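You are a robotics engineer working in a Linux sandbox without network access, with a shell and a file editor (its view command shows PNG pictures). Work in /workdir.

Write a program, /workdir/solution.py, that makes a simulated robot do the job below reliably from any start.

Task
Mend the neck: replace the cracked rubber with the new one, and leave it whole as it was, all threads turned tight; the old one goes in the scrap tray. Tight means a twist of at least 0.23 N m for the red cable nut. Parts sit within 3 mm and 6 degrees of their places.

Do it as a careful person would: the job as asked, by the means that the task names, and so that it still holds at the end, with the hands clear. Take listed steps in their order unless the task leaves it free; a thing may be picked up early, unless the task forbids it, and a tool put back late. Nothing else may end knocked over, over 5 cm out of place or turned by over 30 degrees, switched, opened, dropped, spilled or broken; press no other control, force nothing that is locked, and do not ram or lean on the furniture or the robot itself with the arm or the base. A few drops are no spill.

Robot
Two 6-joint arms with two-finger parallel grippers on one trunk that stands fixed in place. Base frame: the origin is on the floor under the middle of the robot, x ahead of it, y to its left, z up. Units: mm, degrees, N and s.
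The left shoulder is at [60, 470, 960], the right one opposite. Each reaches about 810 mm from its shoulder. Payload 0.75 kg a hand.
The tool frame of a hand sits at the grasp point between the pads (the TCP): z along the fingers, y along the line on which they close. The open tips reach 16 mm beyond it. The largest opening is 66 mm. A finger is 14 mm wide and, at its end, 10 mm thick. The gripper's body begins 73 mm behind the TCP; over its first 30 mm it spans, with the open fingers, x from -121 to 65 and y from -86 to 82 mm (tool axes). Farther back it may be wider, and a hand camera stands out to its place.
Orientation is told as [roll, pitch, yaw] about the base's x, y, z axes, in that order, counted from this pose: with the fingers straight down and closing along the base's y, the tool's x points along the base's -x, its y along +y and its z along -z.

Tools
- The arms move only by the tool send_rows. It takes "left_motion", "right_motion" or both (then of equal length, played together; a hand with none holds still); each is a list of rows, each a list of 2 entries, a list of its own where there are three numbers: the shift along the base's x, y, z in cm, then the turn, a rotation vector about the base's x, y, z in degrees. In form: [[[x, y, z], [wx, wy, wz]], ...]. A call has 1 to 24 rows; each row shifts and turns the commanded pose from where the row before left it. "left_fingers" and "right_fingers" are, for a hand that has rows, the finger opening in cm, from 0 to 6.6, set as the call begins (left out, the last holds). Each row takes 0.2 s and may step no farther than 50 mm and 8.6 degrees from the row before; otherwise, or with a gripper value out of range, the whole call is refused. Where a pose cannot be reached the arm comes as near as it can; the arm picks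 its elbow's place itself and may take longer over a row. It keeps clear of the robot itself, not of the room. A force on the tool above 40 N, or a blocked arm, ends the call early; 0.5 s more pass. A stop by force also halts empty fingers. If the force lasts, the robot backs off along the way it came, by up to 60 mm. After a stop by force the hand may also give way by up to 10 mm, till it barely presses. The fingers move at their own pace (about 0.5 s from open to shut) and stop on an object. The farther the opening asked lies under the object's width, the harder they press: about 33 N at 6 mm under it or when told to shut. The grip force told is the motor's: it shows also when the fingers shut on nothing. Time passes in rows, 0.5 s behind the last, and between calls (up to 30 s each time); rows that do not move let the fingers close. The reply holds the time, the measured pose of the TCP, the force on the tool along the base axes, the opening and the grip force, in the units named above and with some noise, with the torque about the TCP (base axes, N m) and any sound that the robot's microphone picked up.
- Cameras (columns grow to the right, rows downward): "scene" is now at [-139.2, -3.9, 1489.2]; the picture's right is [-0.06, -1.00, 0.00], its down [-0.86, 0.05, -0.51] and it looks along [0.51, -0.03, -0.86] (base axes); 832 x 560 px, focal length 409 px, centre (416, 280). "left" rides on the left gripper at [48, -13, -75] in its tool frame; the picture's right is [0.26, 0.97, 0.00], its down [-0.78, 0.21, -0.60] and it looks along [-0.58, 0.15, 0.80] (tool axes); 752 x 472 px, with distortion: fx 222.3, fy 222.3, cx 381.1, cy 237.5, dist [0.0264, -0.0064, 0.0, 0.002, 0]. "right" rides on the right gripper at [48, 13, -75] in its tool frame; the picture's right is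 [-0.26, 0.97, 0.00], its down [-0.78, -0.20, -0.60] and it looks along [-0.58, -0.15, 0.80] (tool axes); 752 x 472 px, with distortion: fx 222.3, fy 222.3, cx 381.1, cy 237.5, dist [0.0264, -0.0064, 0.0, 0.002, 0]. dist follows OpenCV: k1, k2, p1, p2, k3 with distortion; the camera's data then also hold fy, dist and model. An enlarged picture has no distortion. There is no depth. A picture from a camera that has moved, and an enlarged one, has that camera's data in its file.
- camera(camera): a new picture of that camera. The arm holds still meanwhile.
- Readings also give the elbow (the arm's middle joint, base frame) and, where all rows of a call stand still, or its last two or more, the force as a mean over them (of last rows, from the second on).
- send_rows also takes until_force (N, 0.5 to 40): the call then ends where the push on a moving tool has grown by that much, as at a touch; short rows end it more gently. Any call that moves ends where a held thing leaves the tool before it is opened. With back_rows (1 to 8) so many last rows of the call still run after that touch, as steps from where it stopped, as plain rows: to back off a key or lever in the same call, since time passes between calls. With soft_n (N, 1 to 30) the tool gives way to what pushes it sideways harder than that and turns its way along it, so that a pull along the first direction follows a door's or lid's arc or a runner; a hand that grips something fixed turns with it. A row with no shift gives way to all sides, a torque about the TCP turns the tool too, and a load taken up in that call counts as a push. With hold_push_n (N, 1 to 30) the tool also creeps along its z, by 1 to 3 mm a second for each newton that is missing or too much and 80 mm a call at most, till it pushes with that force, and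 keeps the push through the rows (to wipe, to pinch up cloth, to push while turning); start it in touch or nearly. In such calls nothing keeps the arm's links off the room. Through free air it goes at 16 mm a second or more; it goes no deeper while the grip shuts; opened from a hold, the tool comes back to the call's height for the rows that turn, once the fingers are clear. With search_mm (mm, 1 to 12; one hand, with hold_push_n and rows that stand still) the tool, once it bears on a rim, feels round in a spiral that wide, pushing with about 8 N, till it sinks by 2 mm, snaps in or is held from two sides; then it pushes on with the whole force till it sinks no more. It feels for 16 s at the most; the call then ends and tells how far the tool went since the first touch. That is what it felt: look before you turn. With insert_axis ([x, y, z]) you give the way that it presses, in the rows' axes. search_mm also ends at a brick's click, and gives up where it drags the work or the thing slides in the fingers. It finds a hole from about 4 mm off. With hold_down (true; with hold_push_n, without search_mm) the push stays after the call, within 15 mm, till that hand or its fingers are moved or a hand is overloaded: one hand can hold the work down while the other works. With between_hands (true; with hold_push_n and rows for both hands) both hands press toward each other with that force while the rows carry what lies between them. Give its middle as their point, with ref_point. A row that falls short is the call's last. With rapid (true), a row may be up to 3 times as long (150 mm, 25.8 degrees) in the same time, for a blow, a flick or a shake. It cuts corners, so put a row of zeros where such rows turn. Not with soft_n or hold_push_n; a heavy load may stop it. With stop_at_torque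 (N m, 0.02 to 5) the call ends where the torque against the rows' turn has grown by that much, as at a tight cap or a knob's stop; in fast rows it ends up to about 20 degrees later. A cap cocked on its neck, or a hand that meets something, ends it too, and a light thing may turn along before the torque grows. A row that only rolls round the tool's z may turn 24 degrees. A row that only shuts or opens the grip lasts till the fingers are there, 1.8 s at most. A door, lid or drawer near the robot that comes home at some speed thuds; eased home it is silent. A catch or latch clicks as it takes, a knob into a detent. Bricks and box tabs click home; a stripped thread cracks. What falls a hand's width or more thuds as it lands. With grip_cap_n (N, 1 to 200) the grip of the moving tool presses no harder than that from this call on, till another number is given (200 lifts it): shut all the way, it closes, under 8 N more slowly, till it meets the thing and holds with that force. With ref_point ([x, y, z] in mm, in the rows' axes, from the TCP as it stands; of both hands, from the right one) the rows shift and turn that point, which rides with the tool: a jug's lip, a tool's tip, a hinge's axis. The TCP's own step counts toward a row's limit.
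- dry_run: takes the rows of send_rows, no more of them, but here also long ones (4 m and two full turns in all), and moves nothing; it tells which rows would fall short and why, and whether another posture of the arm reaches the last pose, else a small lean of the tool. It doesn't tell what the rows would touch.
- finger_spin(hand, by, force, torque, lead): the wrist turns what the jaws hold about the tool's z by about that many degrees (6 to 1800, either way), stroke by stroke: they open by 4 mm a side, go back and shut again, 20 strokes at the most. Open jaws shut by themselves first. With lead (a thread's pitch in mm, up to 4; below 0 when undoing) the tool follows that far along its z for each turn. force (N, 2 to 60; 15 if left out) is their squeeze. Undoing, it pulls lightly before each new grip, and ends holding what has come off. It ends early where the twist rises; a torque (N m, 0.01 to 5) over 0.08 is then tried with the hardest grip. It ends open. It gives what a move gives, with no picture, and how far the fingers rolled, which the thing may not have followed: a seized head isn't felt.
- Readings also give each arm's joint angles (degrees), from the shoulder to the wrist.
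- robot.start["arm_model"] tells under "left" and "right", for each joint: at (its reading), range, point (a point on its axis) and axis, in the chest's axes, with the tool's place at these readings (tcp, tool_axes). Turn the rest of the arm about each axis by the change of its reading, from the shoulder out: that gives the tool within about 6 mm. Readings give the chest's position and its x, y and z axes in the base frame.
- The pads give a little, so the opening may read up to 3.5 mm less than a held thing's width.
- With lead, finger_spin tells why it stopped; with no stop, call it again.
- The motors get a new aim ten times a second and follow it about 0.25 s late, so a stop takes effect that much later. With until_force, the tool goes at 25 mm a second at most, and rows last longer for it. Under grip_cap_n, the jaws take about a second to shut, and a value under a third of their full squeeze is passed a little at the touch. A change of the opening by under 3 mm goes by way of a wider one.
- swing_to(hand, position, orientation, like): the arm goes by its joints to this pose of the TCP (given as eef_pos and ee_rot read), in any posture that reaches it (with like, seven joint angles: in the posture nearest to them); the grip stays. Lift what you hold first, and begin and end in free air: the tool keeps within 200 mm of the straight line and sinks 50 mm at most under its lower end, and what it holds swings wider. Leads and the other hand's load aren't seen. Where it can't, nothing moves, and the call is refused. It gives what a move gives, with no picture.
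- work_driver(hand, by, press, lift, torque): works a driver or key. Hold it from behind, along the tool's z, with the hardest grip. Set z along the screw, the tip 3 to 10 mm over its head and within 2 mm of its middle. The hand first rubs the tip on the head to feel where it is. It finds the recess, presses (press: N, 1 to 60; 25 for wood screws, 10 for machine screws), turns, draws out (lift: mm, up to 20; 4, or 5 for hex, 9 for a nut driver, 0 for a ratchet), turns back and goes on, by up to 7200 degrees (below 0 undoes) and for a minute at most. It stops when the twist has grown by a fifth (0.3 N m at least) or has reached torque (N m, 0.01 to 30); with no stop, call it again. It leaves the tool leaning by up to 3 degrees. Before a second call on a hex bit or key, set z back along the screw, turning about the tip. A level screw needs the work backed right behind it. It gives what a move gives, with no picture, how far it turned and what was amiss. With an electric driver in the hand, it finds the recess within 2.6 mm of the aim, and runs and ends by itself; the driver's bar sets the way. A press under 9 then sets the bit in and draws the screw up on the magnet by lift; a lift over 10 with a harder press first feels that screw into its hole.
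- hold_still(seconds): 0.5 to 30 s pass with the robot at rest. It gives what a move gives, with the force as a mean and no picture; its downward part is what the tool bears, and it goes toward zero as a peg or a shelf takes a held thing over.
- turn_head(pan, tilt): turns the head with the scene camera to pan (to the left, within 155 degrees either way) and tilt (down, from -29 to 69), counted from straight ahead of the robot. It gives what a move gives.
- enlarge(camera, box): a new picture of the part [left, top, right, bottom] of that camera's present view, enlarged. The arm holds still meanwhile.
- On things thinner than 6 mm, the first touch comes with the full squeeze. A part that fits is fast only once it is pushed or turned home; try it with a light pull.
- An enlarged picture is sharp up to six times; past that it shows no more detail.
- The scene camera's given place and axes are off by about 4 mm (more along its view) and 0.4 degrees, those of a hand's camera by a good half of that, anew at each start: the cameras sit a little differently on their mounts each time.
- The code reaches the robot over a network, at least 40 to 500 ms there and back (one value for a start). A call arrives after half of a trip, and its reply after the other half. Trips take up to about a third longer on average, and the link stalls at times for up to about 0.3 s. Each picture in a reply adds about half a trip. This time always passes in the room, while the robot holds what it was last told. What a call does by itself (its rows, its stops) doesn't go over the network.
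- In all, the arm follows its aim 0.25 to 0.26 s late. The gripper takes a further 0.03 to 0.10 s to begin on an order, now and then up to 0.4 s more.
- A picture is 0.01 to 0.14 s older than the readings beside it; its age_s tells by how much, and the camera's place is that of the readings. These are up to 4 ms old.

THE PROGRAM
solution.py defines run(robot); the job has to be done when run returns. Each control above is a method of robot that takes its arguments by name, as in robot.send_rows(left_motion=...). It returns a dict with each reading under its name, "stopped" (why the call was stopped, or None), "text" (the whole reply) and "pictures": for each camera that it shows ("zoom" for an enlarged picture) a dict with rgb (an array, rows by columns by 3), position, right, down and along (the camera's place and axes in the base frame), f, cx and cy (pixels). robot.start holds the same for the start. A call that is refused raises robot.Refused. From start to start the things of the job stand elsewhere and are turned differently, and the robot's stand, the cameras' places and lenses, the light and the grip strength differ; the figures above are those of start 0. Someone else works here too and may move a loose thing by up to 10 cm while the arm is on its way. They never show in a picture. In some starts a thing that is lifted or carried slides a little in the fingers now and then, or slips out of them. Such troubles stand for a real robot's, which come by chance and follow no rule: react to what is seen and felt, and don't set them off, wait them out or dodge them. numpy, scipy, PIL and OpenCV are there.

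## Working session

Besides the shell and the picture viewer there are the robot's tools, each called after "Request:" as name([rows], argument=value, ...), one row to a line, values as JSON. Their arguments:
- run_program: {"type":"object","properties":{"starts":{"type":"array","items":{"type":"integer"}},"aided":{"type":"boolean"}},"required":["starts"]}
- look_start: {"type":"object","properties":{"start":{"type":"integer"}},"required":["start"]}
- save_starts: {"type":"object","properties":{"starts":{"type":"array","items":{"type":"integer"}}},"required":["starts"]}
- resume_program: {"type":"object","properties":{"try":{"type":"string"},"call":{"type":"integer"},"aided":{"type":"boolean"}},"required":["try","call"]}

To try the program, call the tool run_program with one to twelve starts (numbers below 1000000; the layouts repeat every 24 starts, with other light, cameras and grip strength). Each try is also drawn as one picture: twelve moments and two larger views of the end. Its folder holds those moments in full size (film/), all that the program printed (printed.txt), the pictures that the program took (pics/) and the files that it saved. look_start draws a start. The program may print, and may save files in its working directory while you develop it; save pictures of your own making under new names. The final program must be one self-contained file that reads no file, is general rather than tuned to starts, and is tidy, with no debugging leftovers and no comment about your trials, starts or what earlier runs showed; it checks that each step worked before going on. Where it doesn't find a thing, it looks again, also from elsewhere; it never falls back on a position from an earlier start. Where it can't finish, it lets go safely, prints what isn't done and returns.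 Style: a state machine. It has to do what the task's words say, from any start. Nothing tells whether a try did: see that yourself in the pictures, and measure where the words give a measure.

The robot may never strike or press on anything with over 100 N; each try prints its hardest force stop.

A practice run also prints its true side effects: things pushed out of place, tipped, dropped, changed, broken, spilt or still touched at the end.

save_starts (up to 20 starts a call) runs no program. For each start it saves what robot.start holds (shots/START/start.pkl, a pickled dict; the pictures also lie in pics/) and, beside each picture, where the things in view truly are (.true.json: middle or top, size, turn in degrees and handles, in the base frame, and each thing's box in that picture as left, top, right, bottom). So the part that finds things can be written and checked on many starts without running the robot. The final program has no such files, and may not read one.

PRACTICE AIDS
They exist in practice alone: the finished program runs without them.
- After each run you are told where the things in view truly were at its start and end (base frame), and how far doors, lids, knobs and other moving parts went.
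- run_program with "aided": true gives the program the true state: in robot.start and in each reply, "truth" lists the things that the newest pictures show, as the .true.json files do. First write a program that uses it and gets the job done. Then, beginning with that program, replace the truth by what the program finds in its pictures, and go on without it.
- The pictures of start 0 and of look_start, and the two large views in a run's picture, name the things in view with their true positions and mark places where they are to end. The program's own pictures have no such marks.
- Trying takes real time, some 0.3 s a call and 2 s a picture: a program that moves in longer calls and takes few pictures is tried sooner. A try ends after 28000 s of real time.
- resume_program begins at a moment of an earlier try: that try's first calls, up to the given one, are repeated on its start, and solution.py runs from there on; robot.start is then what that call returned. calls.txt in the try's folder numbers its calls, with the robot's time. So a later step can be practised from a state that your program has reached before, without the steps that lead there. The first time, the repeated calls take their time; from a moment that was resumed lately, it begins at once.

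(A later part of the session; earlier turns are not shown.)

```bash
cd /workdir && cat src/p5.py | head -330
```

```text
# ---------------------------------------------------------------- the job

TRAVEL = 945.0
PARK = np.array([250.0, 400.0, 1080.0])
WIDE = (40, 0, 720, 427)
NUT_LEVEL = len(WHOLE_NECK) - 1
NUT_TRAVEL = 7.0
STROKE = 180.0
TWISTS = (0.33, 0.30, 0.27)
MOST_STATES, MOST_SETBACKS, MOST_OF_A_KIND = 250, 30, 6


def at_height(pose, height):
    return Pose(np.r_[pose.point[:2], height], pose.axes)


def raised(pose, by):
    return Pose(pose.point + by * UP, pose.axes)


class Job:
    """The state machine: each state does one step, checks it, and gives the next state."""

    def __init__(self, robot):
        self.robot = robot
        self.arms = [Arm(robot, 'left'), Arm(robot, 'right')]
        self.calibrated = []
        self.arm = self.main = self.item = self.hold = None
        self.fixture = self.bench = self.head = None
        self.nut_lean = LEANS[0]
        self.threaded, self.tight, self.scrapped = True, False, False
        self.setbacks = Counter()

    # ------------------------------------------------------------ moving about

    def rise(self, arm):
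        if arm.pose.point[2] < TRAVEL - 10:
            arm.move(at_height(arm.pose, TRAVEL), 90, free=False)

    def park(self, arm):
        point = PARK * [1, np.sign(arm.chain.shoulder[1]), 1]
        if np.linalg.norm(arm.pose.point - point) > 30:
            self.rise(arm)
            arm.move(Pose(point, arm.facing(point, 0)), 200)

    def travel(self, arm, pose):
        """Bring that arm's hand above a pose, over the top of the neck, with the other arm parked."""
        if self.arm not in (None, arm):
            self.park(self.arm)
        self.arm = arm
        self.rise(arm)
        if not self.hold:
            arm.anchor()
        goal = at_height(pose, max(pose.point[2], TRAVEL))
        if abs(arm.yaw(goal) - arm.yaw(arm.pose)) > 150:
            halfway = (arm.pose.point + goal.point) / 2
            arm.move(Pose(halfway, arm.facing(halfway, LEANS[0], (arm.yaw(goal) + arm.yaw(arm.pose)) / 2)), 160)
        arm.move(goal, 160)

    def holding(self):
        return self.hold is not None and abs(self.arm.opening - (2 * self.item.part.radius - 1.5)) < 4.5

    def held_lean(self):
        return upright_lean(self.item.part, self.hold.axes)

    def held_pose(self):
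        """The held part's middle and frame: z along its axis, y along the fingers' closing."""
        pose = self.arm.pose
        axis = pose.axes @ self.hold.axes
        forward = unit(np.cross(pose.axes[:, 1], axis))
        return Pose(pose.point + pose.axes @ self.hold.point, np.c_[forward, np.cross(axis, forward), axis])

    def held_solids(self):
        held = self.held_pose()
        return solids_of(self.item.part, held.point, held.axes[:, 2])

    def record_hold(self, pose, middle, axis):
        """Keep the held part's middle and axis in the tool frame."""
        self.hold = Pose((middle - pose.point) @ pose.axes, axis @ pose.axes)

    def carrying_to(self, middle, axes):
        """The hand's pose, near to axes, in which the held part stands upright there."""
        axes = turn(np.cross(axes @ self.hold.axes, UP)) @ axes
        axes = self.arm.eased(Pose(middle - axes @ self.hold.point, axes)).axes
        return Pose(middle - axes @ self.hold.point, axes)

    def resting_at(self, place, floor, axes):
        """The hand's pose in which the held part is over place, and it or a fingertip just reaches the floor."""
        middle = axes @ self.hold.point
        underside = middle[2] - depth_below(self.item.part, (axes @ self.hold.axes)[2])
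        tips = (finger_corners(self.arm.opening, 1, TIP) @ axes[2]).min()
        return Pose(np.r_[place[:2] - middle[:2], floor - min(underside, tips - 0.5)], axes)

    def pick(self, grip, middle, axis):
        """Come down round the item from just above it, and grip it; the pads centre and square it."""
        arm, part = self.arm, self.item.part
        pose = grip_pose(grip, part, middle, axis[2])
        arm.settle(raised(pose, depth_below(part, axis[2]) + depth_below(part, -axis[2]) + 3), 1.8, 90)
        for _ in range(3):
            arm.move(pose, 40)
            miss = gap(arm.pose, pose)[0]
            if miss[2] < -6:
                raise Setback(f'the fingers met something beside the {part.name}')
            if np.linalg.norm(miss) < 2:
                break
        arm.fingers(0)
        self.record_hold(arm.pose, middle, axis)
        lean = np.radians(self.held_lean())
        self.hold = Pose(self.hold.point * [1, 0, 1], -np.array([np.sin(lean), 0, np.cos(lean)]))
        note('pick', part.name, self.hold.point, self.held_lean(), arm.opening)
        if not self.holding():
            raise Setback(f'the fingers did not get the {part.name}')

    def lift(self):
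        self.arm.move(at_height(self.arm.pose, TRAVEL), 70, free=False)
        if not self.holding():
            raise Setback(f'the {self.item.part.name} slipped out')

    def lower(self, pose, speed=40):
        """Set the held part down with a light push; tells how far short it came."""
        self.arm.move(raised(pose, -2.0), speed, free=False)
        return self.arm.pose.point[2] - pose.point[2]

    def release(self, spare=14):
        self.arm.fingers(min(2 * self.item.part.radius + spare, FULL_OPENING))
        self.hold = None

    # ------------------------------------------------------------ looking

    def new_overview(self):
        for arm in self.arms:
            self.park(arm)
        bench = self.bench
        bench.overview = self.head.look_round(self.fixture.origin)
        bench.look_for_tray(bench.overview, self.fixture.origin, 400)
        return bench.overview

    def views_all_round(self):
        """Cameras with their views of the table: the head's, then those of the hands on all sides of the neck."""
        yield self.head, self.new_overview()
        origin = self.fixture.origin
        for side in (400, -400):
            yield self.head, self.head.look_round(origin + [0, side, 0])
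        for arm in sorted(self.arms, key=lambda arm: arm is not self.main):
            away = unit((origin - arm.chain.shoulder) * [1, 1, 0])
            for side in (0, 130, -130):
                point = origin + side * np.cross(UP, away) + 1000 * UP
                point -= away * max(flat_distance(point, arm.chain.shoulder) - 560, 0)
                self.travel(arm, Pose(point, arm.facing(point, 12)))
                yield arm, arm.look(WIDE)

    def sightings(self, camera, view, centre, half):
        """The item at hand as measured in enlarged pictures of its likeliest places in a camera's view."""
        for place, _ in self.bench.candidates(view, self.item, centre, half):
            yield self.bench.measure(camera.look_at(place), self.item, place)

    def sight_neck(self, arm, first=False):
        """Find the hand's true pose from a picture of the fixture."""
        view, pivot = arm.look(), arm.pose.point
        spreads, reaches = ([0.3, 0.3, 0.1, 0.1, 0.1, 0.1], [3, 3, 3, 1, 1, 1]), (12, 8, 5, 3, 2)
        if first:
            place, score = spot_neck(view, self.fixture.origin, 50)
            if score > 0.5:
                view = view.placed(view.eye + self.fixture.origin - place, view.axes)
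            pivot, spreads, reaches = self.fixture.place(NUT_LEVEL), ([6, 6, 8, 3, 3, 3],), (30, 24, 18) + reaches
        masked = view.without_solids(self.held_solids(), 14) if self.hold else view
        for spread in spreads:
            moved, share = register(masked, fixture_outline(self.fixture), pivot, spread, reaches)
            note('neck', share)
            if share > 0.5:
                break
        else:
            raise Setback('the neck does not look as it should')
        arm.adopt(moved)
        note('  shift', arm.shift, 'change', moved.eye - view.eye, 'offsets', np.degrees(arm.offsets))
        return view.placed(moved.eye, moved.axes)

    def hover(self, arm, opening, lean=LEANS[0], yaw=0):
        """Bring the empty hand above the neck; gives its view from there."""
        self.travel(arm, Pose(self.fixture.origin, arm.facing(self.fixture.origin, lean, yaw)))
        arm.fingers(opening)
        return self.sight_neck(arm)

    def top_part_offset(self, view):
        """How far the uppermost part on the rod is from its place, or None if it is not seen there."""
        level = len(self.fixture.parts) - 1
        part, below = self.fixture.parts[level], copy.copy(self.fixture)
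        below.parts = self.fixture.parts[:level]
        place = self.fixture.place(level)
        middle, share = fit_part(view, part, place, [1, 1, 5, 2, 2, 0.1], (12, 8, 5, 3, 2), below)
        top = self.fixture.at(middle[2] - middle_height(part)) + top_face(part)
        colour = 'plate' if part is RUBBER else part.colour  # its sheen can make black rubber as light as the plate
        note('top', part.name, middle - place, share, view.share(top, colour))
        return middle - place if share > 0.5 and view.share(top, colour) > 0.6 else None

    def sight_held(self, view):
        """Measure how the part lies in the fingers."""
        held = self.held_pose()
        middle, axis, strength = fit_held(view, self.item.part, *held)
        note('held', self.item.part.name, (middle - held.point) @ held.axes, axis @ held.axes * 57, strength)
        if strength > 1.5:
            self.record_hold(self.arm.pose, middle, axis)
        return strength > 1.5

    def look_closely(self, grip):
        """Bring the open hand above the loose item as for that grip, and measure how the item lies."""
        arm, item, was = grip.arm, self.item, self.item.middle
        pose = grip_pose(grip, item.part, was, item.axis[2])
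        self.travel(arm, pose)
        arm.fingers(opening_for(item.part))
        arm.move(raised(pose, 50), 130)
        seen = self.bench.measure(arm.look_at(was), item, was)
        if seen.rating < SURE_RATING:
            seen = best_of(itertools.chain([seen], self.sightings(arm, arm.look(WIDE), was, 120)))
        if seen.rating < FAIR_RATING:
            item.mistaken.append(was)
            item.lose()
            raise Setback(f'the {item.part.name} is not where it was seen')
        self.bench.record(item, seen)

    # ------------------------------------------------------------ the nut

    def nut_pose(self, roll=0.0):
        """The pose that has the nut on the last joint's axis, turned anticlockwise by roll."""
        pose = grip_pose(Grip(self.main, self.nut_lean, 0), NUT, self.fixture.place(NUT_LEVEL), on_pad=0)
        return Pose(pose.point, pose.axes @ about_z(-roll))

    def nut_roll(self):
        return self.arm.yaw(self.arm.pose)

    def least_nut_lean(self):
        top = self.fixture.place(NUT_LEVEL) + (NUT_TRAVEL + 5) * UP
        poses = ((lean, grip_pose(Grip(self.main, lean, 0), NUT, top, on_pad=0)) for lean in range(LEANS[0]))
        return next((lean for lean, pose in poses if self.main.spare_reach(pose) > SPARE_REACH), LEANS[0])

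    def reach_for_nut(self):
        """Bring the open fingers round the nut on the rod."""
        self.item = self.bench.items[NUT_LEVEL]
        offset = self.top_part_offset(self.hover(self.main, opening_for(NUT)))
        if offset is None:
            raise Setback('the nut is not on the rod')
        self.fixture.nut_slack += offset[2]
        self.arm.settle(raised(self.nut_pose(), NUT.height + 3), 2, 60)
        self.arm.settle(self.nut_pose(), 1.5, 40)

    def regrip_nut(self, roll):
        arm, start = self.arm, self.nut_roll()
        arm.fingers(opening_for(NUT))
        arm.follow([self.nut_pose(angle) for angle in np.linspace(start, roll, int(abs(roll - start) / 23) + 2)[1:]],
                   rapid=True)
        if np.linalg.norm(self.nut_pose().point - arm.pose.point) > 3:
            arm.settle(self.nut_pose(roll), 1.5, 40)
        arm.fingers(0)
        if abs(arm.opening - 2 * NUT.radius + 1.5) > 4:
            raise Setback('the fingers did not get the nut')

    def turn_nut(self, degrees, pace=23, twist=0.4):
        """Turn the gripped nut, and reckon how far it has gone on its thread. Tells whether it holds that twist."""
        start = self.nut_roll()
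        stalled = self.arm.roll(degrees, pace, twist)
        slack = self.fixture.nut_slack + PITCH * (self.nut_roll() - start) / 360
        self.fixture.nut_slack = float(np.clip(slack, -0.5, NUT_TRAVEL))
        note('turn', self.nut_roll() - start, self.fixture.nut_slack, self.arm.pose.point - self.nut_pose().point, stalled)
        return stalled

    def nut_comes_off(self):
        """Pull lightly: a loose nut is taken along, else the hand comes back."""
        start = self.arm.pose
        for height in (11, 24):
            self.arm.move(raised(start, height), 40, free=False)
            note('pull', self.arm.pose.point - start.point)
            if self.arm.pose.point[2] < start.point[2] + height / 2:
                self.arm.move(start, 40, free=False)
                return False
        self.fixture.nut_slack = NUT_TRAVEL
        self.record_hold(start, self.fixture.place(NUT_LEVEL), UP)
        self.fixture.parts.pop()
        return True

    # ------------------------------------------------------------ the states

    def survey(self):
        """Find the neck, its cracked rubber, the tray and the new rubber with the head's camera."""
        for arm in self.arms:
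            self.park(arm)
        for pan, tilt in ((0, 50), (25, 50), (-25, 50), (0, 35)):
            self.head = Head(self.robot, pan, tilt)
            place, score = spot_neck(self.head.whole, [480, 0], 400)
            if score > 0.6:
                break
        else:
            raise Setback('the neck is not in sight')
        view = self.head.look_round(place)
        place = spot_neck(view, place, 30)[0]
        yaw = plate_yaw(view, place)
        for freedom in (3, 0.3):
            fixture = Fixture(place, yaw, WHOLE_NECK)
            moved, share = register(view, fixture_outline(fixture), fixture.at(830),
                                    [8, 8, 8, 0.3, 0.3, freedom], (10, 6, 3, 2))
            yaw += label_turn(moved, fixture) - np.degrees(turn_vector(moved.axes.T @ view.axes)[2])
        toward = unit((moved.eye - place) * [1, 1, 0])
        wall = np.array([RUBBER.radius * about_z(a) @ toward + z * UP for z in (2, 4, 6) for a in range(-50, 51, 10)])
        brown = {level: moved.share(fixture.at(seat(level)) + wall, 'brown')
                 for level, part in enumerate(WHOLE_NECK) if part is RUBBER}
        level = max(brown, key=brown.get)
        note('survey', place, yaw, share, brown[level])
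        if share < 0.5 or brown[level] < 0.3:
            raise Setback('the cracked rubber cannot be made out')
        fixture.parts[level] = CRACKED
        self.head.adopt(moved)
        self.fixture, self.bench = fixture, Bench(self.arms, fixture, moved, self.head.whole)
        self.main = min(self.arms, key=lambda arm: flat_distance(arm.chain.shoulder, place))
        self.item = self.bench.new
        self.spot_new(moved)
        return self.calibrate

    def spot_new(self, view):
        new = self.bench.new
        if new.astray:
            middle, score = next(self.bench.candidates(view, new, self.fixture.origin, 300), (None, 0))
            if score > SURE_SCORE:
                new.middle, new.astray = middle, False

    def calibrate(self):
        """Let each hand find its camera's mounting and its true pose, the main arm last."""
        for arm in sorted(self.arms, key=lambda arm: arm is self.main):
            if arm in self.calibrated:
                continue
```

```bash
cd /workdir && cat src/p5.py | tail -n +331
```

```text
            away = (self.fixture.origin - arm.chain.shoulder) * [1, 1, 0]
            back = max(np.linalg.norm(away) - 580, 0) + 15 * (self.setbacks.total() % 3)
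            point = self.fixture.at(980) - back * unit(away)
            arm.fingers(FULL_OPENING)
            self.travel(arm, Pose(point, arm.facing(point, 12)))
            if not arm.calibrate():
                raise Setback('the fingers cannot be made out')
            self.spot_new(self.sight_neck(arm, first=True))
            self.calibrated.append(arm)
        self.nut_lean = self.least_nut_lean()
        note('nut lean', self.nut_lean)
        return self.plan

    def due(self, item):
        """Whether it is this item's turn to go to where it belongs."""
        return item is self.bench.scrap or (self.scrapped and item.level == len(self.fixture.parts))

    def plan(self):
        bench, on_rod = self.bench, self.fixture.parts
        if not bench.tray_in_sight and not self.scrapped:
            return self.search_tray
        for item in bench.items + [bench.scrap]:
            if item.astray:
                self.item = item
                return self.fetch
        if CRACKED in on_rod:
            self.item = bench.scrap if on_rod[-1] is CRACKED else bench.items[len(on_rod) - 1]
            return self.undo_nut if on_rod[-1] is NUT else self.take_off
        if not self.scrapped or len(on_rod) < len(WHOLE_NECK):
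            self.item = bench.items[len(on_rod)] if self.scrapped else bench.scrap
            return self.fetch
        return self.check if self.tight else self.tighten

    def undo_nut(self):
        """Turn the nut up stroke by stroke till it comes off; where it sticks, ease it back a little first."""
        self.reach_for_nut()
        for _ in range(20):
            self.regrip_nut(-STROKE / 2)
            if self.turn_nut(STROKE):
                self.regrip_nut(0)
                self.turn_nut(-STROKE / 4)
            elif self.fixture.nut_slack > NUT_TRAVEL - 0.3 and self.nut_comes_off():
                return self.carry
        raise Setback('the nut does not come off')

    def take_off(self):
        item, part = self.item, self.item.part
        grip = self.bench.grip_on_rod(item, self.arm)
        if grip is None:
            raise Setback(f'there is no free place for the {part.name}')
        offset = self.top_part_offset(self.hover(grip.arm, opening_for(part), grip.lean))
        if offset is None:
            raise Setback(f'the {part.name} is not on top of the neck')
        self.pick(grip, self.fixture.place(item.level) + offset * [1, 1, 0], UP)
        self.fixture.parts.pop()
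        self.lift()
        return self.carry

    def carry(self):
        """Choose where the held item goes next."""
        if not self.due(self.item) or not self.bench.delivers(self.item, self.arm, self.held_lean()):
            return self.lay_down
        return self.drop_in_tray if self.item is self.bench.scrap else self.put_on

    def lay_down(self):
        """Put the held item on a free place of the mat, as upright as the hand can turn it."""
        arm, item, part, lean = self.arm, self.item, self.item.part, self.held_lean()
        leans = np.clip(lean, 0, MOST_LEAN), np.clip(lean, LEANS[1], LEANS[-2])
        spot, pose = next(filter(None, (self.bench.free_spot(item, arm, slant) for slant in leans)), (None, None))
        if spot is None:
            raise Setback('there is no free place on the mat')
        self.travel(arm, pose)
        view = arm.look()
        seen = 0 < lean + 5 < LEANS[-1] and self.sight_held(view)
        floor = spot + ring(np.linspace(8, part.radius + 8, 3), -middle_height(part), 16)
        view = view.without_solids(self.held_solids(), 8)
        note('lay', part.name, spot, arm.side, lean, arm.yaw(pose), view.share(floor, 'mat'), view.in_sight(floor))
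        if view.share(floor, 'mat') < 0.9 and view.in_sight(floor) > 0.5:
            self.bench.spoiled.append(spot)
            raise Setback('something lies in that place')
        pose = self.resting_at(spot, TABLE, pose.axes)
        arm.move(raised(pose, 12), 110)
        if self.lower(pose) > 7:
            self.bench.spoiled.append(spot)
            raise Setback(f'the {part.name} met something')
        held = self.held_pose()
        item.middle, item.axis = np.r_[held.point[:2], spot[2]], UP
        item.astray = not seen or held.axes[2, 2] < 0.95
        self.release()
        self.rise(arm)
        return self.plan

    def drop_in_tray(self):
        arm, bench = self.arm, self.bench
        for _ in range(3):
            grip, was = bench.scrap_grip(arm), bench.scrap_place()
            if grip is None:
                return self.lay_down
            self.travel(arm, grip_pose(grip, CRACKED, was))
            view = arm.look(WIDE).without_solids(self.held_solids() + self.fixture.solids(), 8)
            if not bench.look_for_tray(view, was, 200):
                return self.lay_down
            if flat_distance(bench.scrap_place(), was) < 15:
                break
        place = bench.scrap_place()
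        pose = self.resting_at(place, TRAY_FLOOR, grip_pose(grip, CRACKED, place).axes)
        arm.settle(raised(pose, 32), 3, 110)
        if self.lower(raised(pose, 2)) > 9:
            raise Setback('the cracked rubber met the rim of the tray')
        self.release(8)
        bench.scrap.middle, self.scrapped = place, True
        self.rise(arm)
        return self.plan

    def fetch(self):
        """Look at a loose item till the hand stands over it as it is to grip it, and pick it up."""
        item, grip, was = self.item, None, None
        if item.middle is None:
            return self.search
        for _ in range(6):
            costs = self.bench.grips(item, self.arm)
            if not costs:
                item.mistaken.append(item.middle)
                item.lose()
                raise Setback(f'the {item.part.name} is out of reach')
            best = min(costs, key=costs.get)
            if grip in costs and costs[grip] < costs[best] + 15 and flat_distance(item.middle, was) < 20:
                self.pick(grip, item.middle, item.axis)
                self.lift()
                item.middle, item.axis, item.astray, item.mistaken = None, UP, False, []
                return self.carry
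            grip, was = best, item.middle
            note('fetch', item.part.name, was, item.axis * 57, grip.arm.side, grip[1:], costs[grip])
            self.look_closely(grip)
            if not item.astray and not self.due(item):
                return self.plan
        raise Setback(f'the {item.part.name} does not lie still')

    def search(self):
        item, bench = self.item, self.bench
        seen = best_of(sighting for camera, view in self.views_all_round()
                       for sighting in self.sightings(camera, view, self.fixture.origin, 700))
        if seen.rating < LIKELY_RATING:
            item.mistaken.clear()
            raise Setback(f'the {item.part.name} is nowhere to be seen')
        item.middle, item.axis = seen.middle, seen.axis if seen.rating > FAIR_RATING else UP
        if item is bench.scrap and bench.inside_tray(item.middle) > 15:
            item.astray, self.scrapped = False, True
        return self.plan

    def search_tray(self):
        if not any(self.bench.look_for_tray(view, self.fixture.origin, 400) for _, view in self.views_all_round()):
            raise Setback('the scrap tray is nowhere to be seen')
        return self.plan

    def put_on(self):
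        """Thread the held item onto the rod, set it down and see that it sits there."""
        arm, part, rod = self.arm, self.item.part, self.fixture
        if part is NUT:
            rod.nut_slack, self.threaded = NUT_TRAVEL, False
        place, lean = rod.place(self.item.level), self.held_lean()
        axes, over_tip = arm.facing(rod.origin, lean), resting_on(part, rod.at(ROD_TIP + 3))
        self.travel(arm, Pose(rod.origin, arm.facing(rod.origin, max(lean, LEANS[0]))))
        seen = self.sight_held(self.sight_neck(arm))
        above = self.carrying_to(over_tip, axes)
        slid = np.linalg.norm(above.point - grip_pose(Grip(arm, lean, 0), part, over_tip).point)
        tipped, leaning = (np.degrees(np.arccos(min((a @ self.hold.axes)[2], 1))) for a in (axes, above.axes))
        if not seen or slid > 7 or tipped > 12 or leaning > 3:
            note('bad hold', seen, slid, tipped, leaning)
            return self.lay_down
        # An arm that presses down yields away from its shoulder, so it first aims a little short of the rod.
        short = 1.2 * unit((arm.chain.shoulder - rod.origin) * [1, 1, 0])
        arm.settle(Pose(above.point + short, above.axes), 1.5, 60)
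        entered = rod.at(max(over_tip[2] - 16, place[2] - 4))
        for aim in (entered + short, entered - 3 * UP):
            arm.wriggle(self.carrying_to(aim, axes), 1.2)
            depth = ROD_TIP - self.held_pose().point[2] + middle_height(part)
            note('wriggle', part.name, depth, self.held_pose().point - aim)
            if depth > (3.5 if part is NUT else 6):
                break
        else:
            raise Setback(f'the {part.name} missed the rod')
        if part is not NUT and self.lower(self.carrying_to(place, axes), 50) > 15:
            raise Setback(f'the {part.name} stuck on the rod')
        self.release()
        rod.parts.append(part)
        offset = self.top_part_offset(self.hover(arm, opening_for(part), max(lean, LEANS[0])))
        if offset is None or abs(offset[2]) > 3:
            raise Setback(f'the {part.name} does not sit in its place')
        return self.plan

    def tighten(self):
        """Turn the nut down till a quick stroke and then a slow one are both stopped by the twist."""
        self.reach_for_nut()
        twist = TWISTS[min(self.setbacks['tighten', self.item], len(TWISTS) - 1)]
        stalled = False
        for stroke in range(int(self.fixture.nut_slack / PITCH * 360 / STROKE) + 8):
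            self.regrip_nut(STROKE / 2)
            if stalled and self.turn_nut(-60, 3, twist):
                self.tight = True
                self.release()
                self.rise(self.arm)
                return self.plan
            if not self.threaded:
                self.arm.move(raised(self.arm.pose, -3), 30, free=False)
            stalled = self.turn_nut(-STROKE / 2 - self.nut_roll(), twist=twist)
            if not self.threaded and stroke == 2:
                if self.nut_comes_off():
                    raise Setback('the thread has not taken')
                self.threaded = True
        raise Setback('the nut does not get tight')

    def check(self):
        self.fixture.nut_slack = 0.0
        offset = self.top_part_offset(self.hover(self.main, opening_for(NUT)))
        if offset is None or abs(offset[2]) > 2.5:
            self.tight = False
            raise Setback('the nut does not sit in its place')
        view = self.new_overview()
        places = grid(self.bench.tray.point, 35, 3) + TRAY_FLOOR * UP
        score = view.share(places + top_face(CRACKED), 'brown').max()
        note('scrap', score)
        if score < 0.5:
            self.scrapped = False
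            self.bench.scrap.lose()
            raise Setback('the cracked rubber is not in the tray')
        print('The neck is mended and the cracked rubber lies in the scrap tray.')
        return None

    def recover(self):
        """Get the hand clear after a setback."""
        if self.fixture is None:
            return self.survey
        if len(self.calibrated) < len(self.arms):
            return self.calibrate
        if self.holding():
            self.lift()
            self.item.middle, self.item.axis, self.item.astray = None, UP, False
            return self.carry
        if self.hold:
            self.item.lose()
        self.release()
        self.rise(self.arm)
        return self.take_stock

    def take_stock(self):
        """Find out whether the item at hand is on the rod: a part that was lost may have fallen onto it."""
        item, fixture = self.item, self.fixture
        if item.middle is not None or len(fixture.parts) - item.level not in (0, 1):
            return self.plan
        below = fixture.parts[:item.level]
        fixture.parts, item.astray = below + [item.part], False
        with contextlib.suppress(Setback):
            view = self.hover(self.main, FULL_OPENING, yaw=(0, 25, -25)[self.setbacks.total() % 3])
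            if self.top_part_offset(view) is not None:
                return self.plan
        fixture.parts = below
        item.lose()
        return self.plan

    def give_up(self):
        """Let go safely and tell what is not done."""
        with contextlib.suppress(Setback, self.robot.Refused):
            if self.holding():
                self.lay_down()
        with contextlib.suppress(Setback, self.robot.Refused):
            if self.holding():
                self.arm.move(at_height(self.arm.pose, TABLE + TIP), 25, free=False, until_force=12)
        for arm in sorted(self.arms, key=lambda arm: arm is not self.arm):
            with contextlib.suppress(Setback, self.robot.Refused):
                arm.fingers(FULL_OPENING)
                self.park(arm)
        parts = self.fixture.parts if self.fixture else [CRACKED]
        undone = [text for text, done in (('the cracked rubber is not in the scrap tray', self.scrapped),
                                          ('the neck is not whole with the new rubber', parts == WHOLE_NECK),
                                          ('the nut is not tight', self.tight)) if not done]
        print('Not done:', '; '.join(undone) or 'the result could not be checked')
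        return None

    def after_setback(self, state, trouble):
        print(f'Setback in {state.__name__}: {trouble}')
        step = state.__name__, self.item
        self.setbacks[step] += 1
        hopeless = self.setbacks[step] >= MOST_OF_A_KIND or self.setbacks.total() >= MOST_SETBACKS
        return self.give_up if hopeless else self.recover


def note(*words):
    print(*[round(float(w), 2) if isinstance(w, float) else w for w in words])


def run(robot):
    job = Job(robot)
    state = job.survey
    for _ in range(MOST_STATES):
        note('==', state.__name__)
        try:
            state = state()
        except (Setback, robot.Refused) as trouble:
            state = job.after_setback(state, trouble)
        if state is None:
            return
    job.give_up()
```

```bash
cd /workdir && cat src/p3.py
```

```text
# ---------------------------------------------------------------- the head and the arms

TIP = 15.4
FULL_OPENING = 66.0
SPARE_REACH = 6.0
STRAIGHT_DOWN = np.diag([-1.0, 1.0, -1.0])
JOINTS = [0, 1, 3, 4, 5, 6]
STILL = [[0, 0, 0], [0, 0, 0]]
READING_ERRORS = np.r_[np.radians([1.3, 0.2, 0.2, 5, 2, 1.2]), 6, 6, 4]

Pose = namedtuple('Pose', 'point axes')


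class Setback(Exception):
    """A step did not work out."""


def between(a, b, share):
    return Pose(a.point + share * (b.point - a.point), turn(share * turn_vector(b.axes @ a.axes.T)) @ a.axes)


def gap(a, b):
    """The shift and the turn, in mm and degrees, that lead from pose a to pose b."""
    return b.point - a.point, np.degrees(turn_vector(b.axes @ a.axes.T))


def mismatch(a, b):
    """The same as six numbers, in mm and radians."""
    return np.r_[b.point - a.point, turn_vector(b.axes @ a.axes.T)]


def box_points(x, y, heights):
    return np.array([[a, b, c] for a in np.linspace(*x, 7) for b in np.linspace(*y, 7) for c in heights])


def finger_corners(opening, side, z):
    """A finger's section at z in the tool frame: pad front, pad back, outer back, outer front."""
    back, inner = TIP - z, opening / 2
    outer = inner + 1.66 + 0.447 * back
    x0, x1 = -1.7 - 0.111 * back, 8.4 + 0.197 * back
    return np.array([[x0, side * inner, z], [x1, side * inner, z], [x1, side * outer, z], [x0, side * outer, z]])


def fit_fingers(view, opening):
    """A view in the tool frame, moved till the fingers' outline fits, and the share of it that is confirmed."""
    groups = []
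    for side in (1, -1):
        tip, root = finger_corners(opening, side, TIP), finger_corners(opening, side, -4.0)
        groups += [(*segment(tip[0], tip[1], np.array([0, -side, 1.0]), 14), 'black'),
                   (*segment(tip[2], root[2], np.array([1.0, side, 1]), 20), 'black')]
    edges = edges_of(view, groups)
    shifts = combinations(*[np.arange(-7, 7.1, 0.7)] * 3)
    pixels = view.pixel(edges.points - shifts[:, None])
    inner, outer = (view.colours(pixels + by * edges.normals).max(2) < 85 for by in (-4, 4))
    shift = shifts[((inner & ~outer).mean(1) - 0.002 * (shifts ** 2).sum(1)).argmax()]
    return register(view.placed(view.eye + shift, view.axes), lambda v: edges_of(v, groups), view.eye + shift,
                    [2.5, 2.5, 2.5, 0.3, 0.3, 0.3], (10, 7, 5, 3, 2))


class Chain:
    """The kinematics of one arm."""

    def __init__(self, model, chest, chest_axes):
        self.zero = np.radians(model['at'])[JOINTS]
        self.points = chest + np.array(model['point'])[JOINTS] @ chest_axes
        self.axes = unit(np.array(model['axis'])[JOINTS] @ chest_axes)
        tool = Rotation.from_matrix((np.array(model['tool_axes']) @ chest_axes).T).as_matrix()
        self.tool = Pose(chest + np.array(model['tcp']) @ chest_axes, tool)
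        self.shoulder, elbow, wrist = self.points[[1, 2, 4]]
        self.upper, self.lower = np.linalg.norm(elbow - self.shoulder), np.linalg.norm(wrist - elbow)
        self.hand = np.linalg.norm(self.tool.point - wrist)

    def forward(self, angles):
        swing, shift, points, axes = np.eye(3), np.zeros(3), [], []
        for point, axis, joint in zip(self.points, self.axes, turn(self.axes * (angles - self.zero)[:, None])):
            points.append(swing @ point + shift)
            axes.append(swing @ axis)
            shift, swing = shift + swing @ (point - joint @ point), swing @ joint
        tip = swing @ self.tool.point + shift
        return Pose(tip, swing @ self.tool.axes), np.c_[np.cross(axes, tip - np.array(points)), axes].T

    def inverse(self, pose, angles):
        for _ in range(25):
            now, jacobian = self.forward(angles)
            step = np.linalg.solve(jacobian, mismatch(now, pose))
            angles = angles + step * 0.3 / max(np.abs(step).max(), 0.3)
            if np.abs(step).max() < 1e-4:
                break
        return angles

    def wrist(self, pose):
        return pose.point - self.hand * pose.axes[:, 2]

    def spare_reach(self, pose):
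        return self.upper + self.lower - np.linalg.norm(self.wrist(pose) - self.shoulder)

    def wrist_bend(self, pose):
        """How far the hand points down from the forearm's line; near 0 the wrist cannot steer."""
        reach = self.wrist(pose) - self.shoulder
        distance, away = np.linalg.norm(reach), unit(reach * [1, 1, 0])
        inner = np.arccos(min((self.lower ** 2 + distance ** 2 - self.upper ** 2) / (2 * self.lower * distance), 1))
        hand = np.arctan2(-pose.axes[2, 2], pose.axes[:, 2] @ away)
        return np.degrees(hand - inner + np.arcsin(reach[2] / distance))


def enlarged(robot, camera, box):
    return View(robot.enlarge(camera=camera, box=[int(edge) for edge in box])['pictures']['zoom'])


class Head:
    """The head's camera, turned one way."""

    def __init__(self, robot, pan, tilt):
        robot.turn_head(pan=pan, tilt=tilt)
        self.robot, self.whole = robot, View(robot.camera(camera='scene')['pictures']['scene'])

    def look(self, box):
        return enlarged(self.robot, 'scene', box).placed(self.whole.eye, self.whole.axes)

    def look_at(self, point):
        return self.look(self.whole.box_round(point))

    def look_round(self, centre):
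        """A view of the table round a place."""
        corners = self.whole.pixel(centre + box_points((-230, 280), (-330, 330), [TABLE]))
        size = self.whole.labels.shape[::-1]
        return self.look(np.r_[np.clip(corners.min(0), 0, size), np.clip(corners.max(0), 0, size)])

    def adopt(self, view):
        self.whole = self.whole.placed(view.eye, view.axes)


class Arm:
    """One arm. Poses given to it and taken from it are true ones, as its camera has found them.

    Each joint's reading is off by a constant. The joints also sag and stick, so every aim leads
    the joint by an amount that is learnt on the way.
    """

    def __init__(self, robot, side):
        start = robot.start
        self.robot, self.side = robot, side
        self.chain = Chain(start['arm_model'][side], np.array(start['chest position']), np.array(start['chest axes']))
        self.offsets, self.shift = np.zeros(6), np.zeros(3)
        self.lead = np.radians([0, -0.9, -0.45, 0.05, -0.15, 0, 0.15, 0.8, 0.35, 0.1, 0.2, 0.18])
        self.doubt = np.diag(np.radians([0.1, 0.3, 0.3, 0.1, 0.2, 0.1, 0.05, 0.15, 0.1, 0.05, 0.07, 0.07]) ** 2)
        self.sense(start)
        self.aim = None
        self.lens = View(start['pictures'][side])
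        self.listed_mount = Pose((self.lens.eye - self.read.point) @ self.read.axes, self.lens.axes @ self.read.axes)
        self.mount = self.listed_mount

    def sense(self, reply):
        def reading(name):
            return np.array(reply[f'{self.side}_{name}'], float)
        self.opening = float(reading('opening'))
        self.angles = np.radians(reading('joint angles'))[JOINTS]
        axes = Rotation.from_euler('xyz', reading('ee_rot'), degrees=True).as_matrix() @ STRAIGHT_DOWN
        self.refine(Pose(reading('eef_pos'), axes))

    def refine(self, read):
        """Make the joint angles agree with the tool's pose as it is read, which is told more finely."""
        pose, jacobian = self.chain.forward(self.angles)
        weight = np.r_[[1 / 0.1] * 3, [1 / np.radians(0.05)] * 3]
        system = np.r_[jacobian * weight[:, None], np.eye(6) / np.radians(0.04)]
        step = np.linalg.lstsq(system, np.r_[mismatch(pose, read) * weight, np.zeros(6)], rcond=None)[0]
        self.read, self.angles = read, self.angles + step

    @property
    def pose(self):
        point, axes = self.chain.forward(self.angles + self.offsets)[0]
        return Pose(point + self.shift, axes)

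    def unshifted(self, pose):
        return Pose(pose.point - self.shift, pose.axes)

    def spare_reach(self, pose):
        return self.chain.spare_reach(self.unshifted(pose))

    def reaches(self, pose):
        """Whether the arm can work at that pose and a little above it."""
        above = Pose(pose.point + 25 * UP, pose.axes)
        return self.spare_reach(above) > 2 * SPARE_REACH and self.chain.wrist_bend(pose) > 15

    def eased(self, pose):
        """The pose with as much more lean as the arm needs to reach it."""
        hinge = np.cross(unit((pose.point - self.chain.shoulder) * [1, 1, 0]), UP)
        for _ in range(20):
            lack = SPARE_REACH - self.spare_reach(pose)
            if lack < 0.1:
                return pose
            pose = Pose(pose.point, turn(hinge * lack / self.chain.hand) @ pose.axes)
        raise Setback('the place is out of reach')

    def facing(self, point, lean, yaw=0.0):
        """Tool axes that lean away from the shoulder, with the pads upright."""
        away = point - self.chain.shoulder
        return about_z(np.degrees(np.arctan2(away[1], away[0])) + yaw) @ turn([0, -np.radians(lean), 0]) @ STRAIGHT_DOWN

    def yaw(self, pose):
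        """How far a pose is turned anticlockwise from facing away from the shoulder."""
        across = pose.axes[:, 1] @ self.facing(pose.point, 0)
        return np.degrees(np.arctan2(across[0], across[1]))

    def anchor(self):
        """Make the robot's commanded pose known, where the arm stands."""
        angles = self.angles + self.lead[:6]
        aim = self.chain.forward(angles)[0]
        euler = Rotation.from_matrix(aim.axes @ STRAIGHT_DOWN).as_euler('xyz', degrees=True)
        try:
            self.sense(self.robot.swing_to(hand=self.side, position=aim.point.tolist(), orientation=euler.tolist(),
                                           like=np.insert(np.degrees(angles), 2, 0).tolist()))
            self.aim = aim
        except self.robot.Refused:
            self.aim = self.aim or self.read

    def send(self, aims, rapid=False, **options):
        """Run the commanded pose through aims."""
        limit = 2.9 if rapid else 0.97
        poses = [self.aim]
        for aim in aims:
            shift, twist = gap(poses[-1], aim)
            count = int(max(np.linalg.norm(shift) / 50, np.linalg.norm(twist) / 8.6) / limit) + 1
            poses += [between(poses[-1], aim, (k + 1) / count) for k in range(count)]
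        for first in range(0, len(poses) - 1, 24):
            batch = poses[first:first + 25]
            rows = [[(shift / 10).tolist(), twist.tolist()] for shift, twist in map(gap, batch, batch[1:])]
            reply = self.robot.send_rows(**{f'{self.side}_motion': rows}, rapid=rapid, **options)
            self.sense(reply)
            self.aim = batch[-1]
            if reply['stopped']:
                self.aim = None
                raise Setback(reply['stopped'])

    def follow(self, path, free=True, **options):
        """Take the tool through a list of poses. Only a free move tells about sag and friction."""
        if self.aim is None:
            self.anchor()
        start = angles = turned_at = self.angles
        least = np.radians([0.03, 0.04, 0.05, 0.08, 0.08, 0.1])
        signs, aims = np.zeros(6), []
        for pose in path:
            angles = self.chain.inverse(self.unshifted(self.eased(pose)), angles + self.offsets) - self.offsets
            moves = np.abs(angles - turned_at) > least
            signs = np.where(moves, np.sign(angles - turned_at), signs)
            turned_at = np.where(moves, angles, turned_at)
            aims.append(angles + self.lead[:6] + signs * self.lead[6:])
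        poses = [self.chain.forward(aim)[0] for aim in aims + [angles + self.lead[:6]]]
        self.send(poses[:-1] + [poses[-2]] * 2 + poses[-1:], **options)
        travel = np.degrees(np.abs(self.angles - start)[:5].max())
        self.doubt += np.diag(np.radians([0.01, 0.03, 0.03, 0.01, 0.02, 0.01] + [0.005] * 6) ** 2) * (1 + travel)
        if free and signs.any():
            self.learn(aims[-1] - self.angles, signs)

    def learn(self, lag, signs):
        """Kalman update of each joint's sag and dead band from how far it fell short."""
        moved = signs != 0
        model = np.c_[np.eye(6), np.diag(signs)][moved]
        scatter = np.linalg.inv(self.chain.forward(self.angles)[1])[moved] * np.r_[[0.7] * 3, [np.radians(0.05)] * 3]
        noise = scatter @ scatter.T + np.eye(moved.sum()) * np.radians(0.06) ** 2
        gain = self.doubt @ model.T @ np.linalg.inv(model @ self.doubt @ model.T + noise)
        self.lead += gain @ np.clip(lag[moved] - model @ self.lead, -0.03, 0.03)
        self.doubt -= gain @ model @ self.doubt

    def move(self, goal, speed=130.0, free=True, **options):
        """Go straight to a pose, easing in and out."""
        start = self.pose
        shift, twist = gap(start, goal)
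        rows = int(max(np.linalg.norm(shift) / (0.2 * speed), np.linalg.norm(twist) / 5.5) * 1.3) + 1
        shares = np.linspace(0, 1, rows + 1)[1:]
        shares = shares - 0.3 * np.sin(2 * np.pi * shares) / np.pi
        self.follow([between(start, goal, share) for share in shares], free, **options)

    def settle(self, goal, within, speed):
        """Go to a pose and correct till the tool is that near to it; twice as much is let pass in height."""
        for _ in range(4):
            self.move(goal, speed)
            if np.linalg.norm((goal.point - self.pose.point) * [1, 1, 0.5]) < within:
                break

    def wriggle(self, goal, radius):
        """Go slowly to a pose while the wrist makes small circles, so that a hole's chamfer finds its peg."""
        start, rows, path = self.pose, 20, []
        for row in range(1, rows + 1):
            pose, size = between(start, goal, row / rows), radius * min(row, rows - row, 2) / 2
            swing = turn(size / self.chain.hand * np.array([np.cos(row), np.sin(row), 0]))
            wrist = self.chain.wrist(pose)
            path.append(Pose(wrist + swing @ (pose.point - wrist), swing @ pose.axes))
        self.follow(path, free=False)

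    def roll(self, degrees, pace, twist):
        """Turn the last joint alone, anticlockwise from above. Tells whether that twist has stopped it."""
        aim, angles = self.aim, np.linspace(0, degrees, int(abs(degrees) / pace) + 2)[1:]
        try:
            self.send([Pose(aim.point, aim.axes @ about_z(-angle)) for angle in angles], rapid=True, stop_at_torque=twist)
        except Setback as stop:
            if 'torque' not in str(stop):
                raise
            return True
        return False

    def fingers(self, opening):
        self.sense(self.robot.send_rows(**{f'{self.side}_motion': [STILL], f'{self.side}_fingers': opening / 10}))

    def picture(self, box):
        """An enlarged picture of the hand's camera, with the pose that the motors read at that moment."""
        view = enlarged(self.robot, self.side, box)
        axes = view.axes.T @ self.listed_mount.axes
        self.refine(Pose(view.eye - axes @ self.listed_mount.point, axes))
        return view

    def mounted(self, view):
        """A view of the hand's camera, placed in the true frame."""
        pose = self.pose
        return view.placed(pose.point + pose.axes @ self.mount.point, self.mount.axes @ pose.axes.T)

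    def look(self, box=(140, 0, 620, 300)):
        """A view from the hand, with the fingers left out."""
        view = self.picture(box).placed(*self.mount)
        for side in (1, -1):
            view = view.without(np.r_[finger_corners(self.opening, side, TIP), finger_corners(self.opening, side, -45)])
        return self.mounted(view)

    def look_at(self, point):
        return self.look(self.mounted(self.lens).box_round(point))

    def calibrate(self):
        """Find how the camera sits on the hand, from the outline of the open fingers."""
        moved, share = fit_fingers(self.picture([250, 100, 510, 263]).placed(*self.listed_mount), self.opening)
        if share > 0.5:
            self.mount = Pose(moved.eye, moved.axes)
        return share > 0.5

    def adopt(self, view):
        """Take the camera's place in a view that was fitted to the fixture as true, with the likeliest reading errors."""
        axes = view.axes.T @ self.mount.axes
        true = Pose(view.eye - axes @ self.mount.point, axes)
        for _ in range(3):
            pose, jacobian = self.chain.forward(self.angles + self.offsets)
            miss = mismatch(pose, true) + jacobian @ self.offsets
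            errors = READING_ERRORS * np.linalg.lstsq(np.c_[jacobian, np.eye(6, 3)] * READING_ERRORS, miss, rcond=None)[0]
            self.offsets, self.shift = errors[:6], errors[6:]
```

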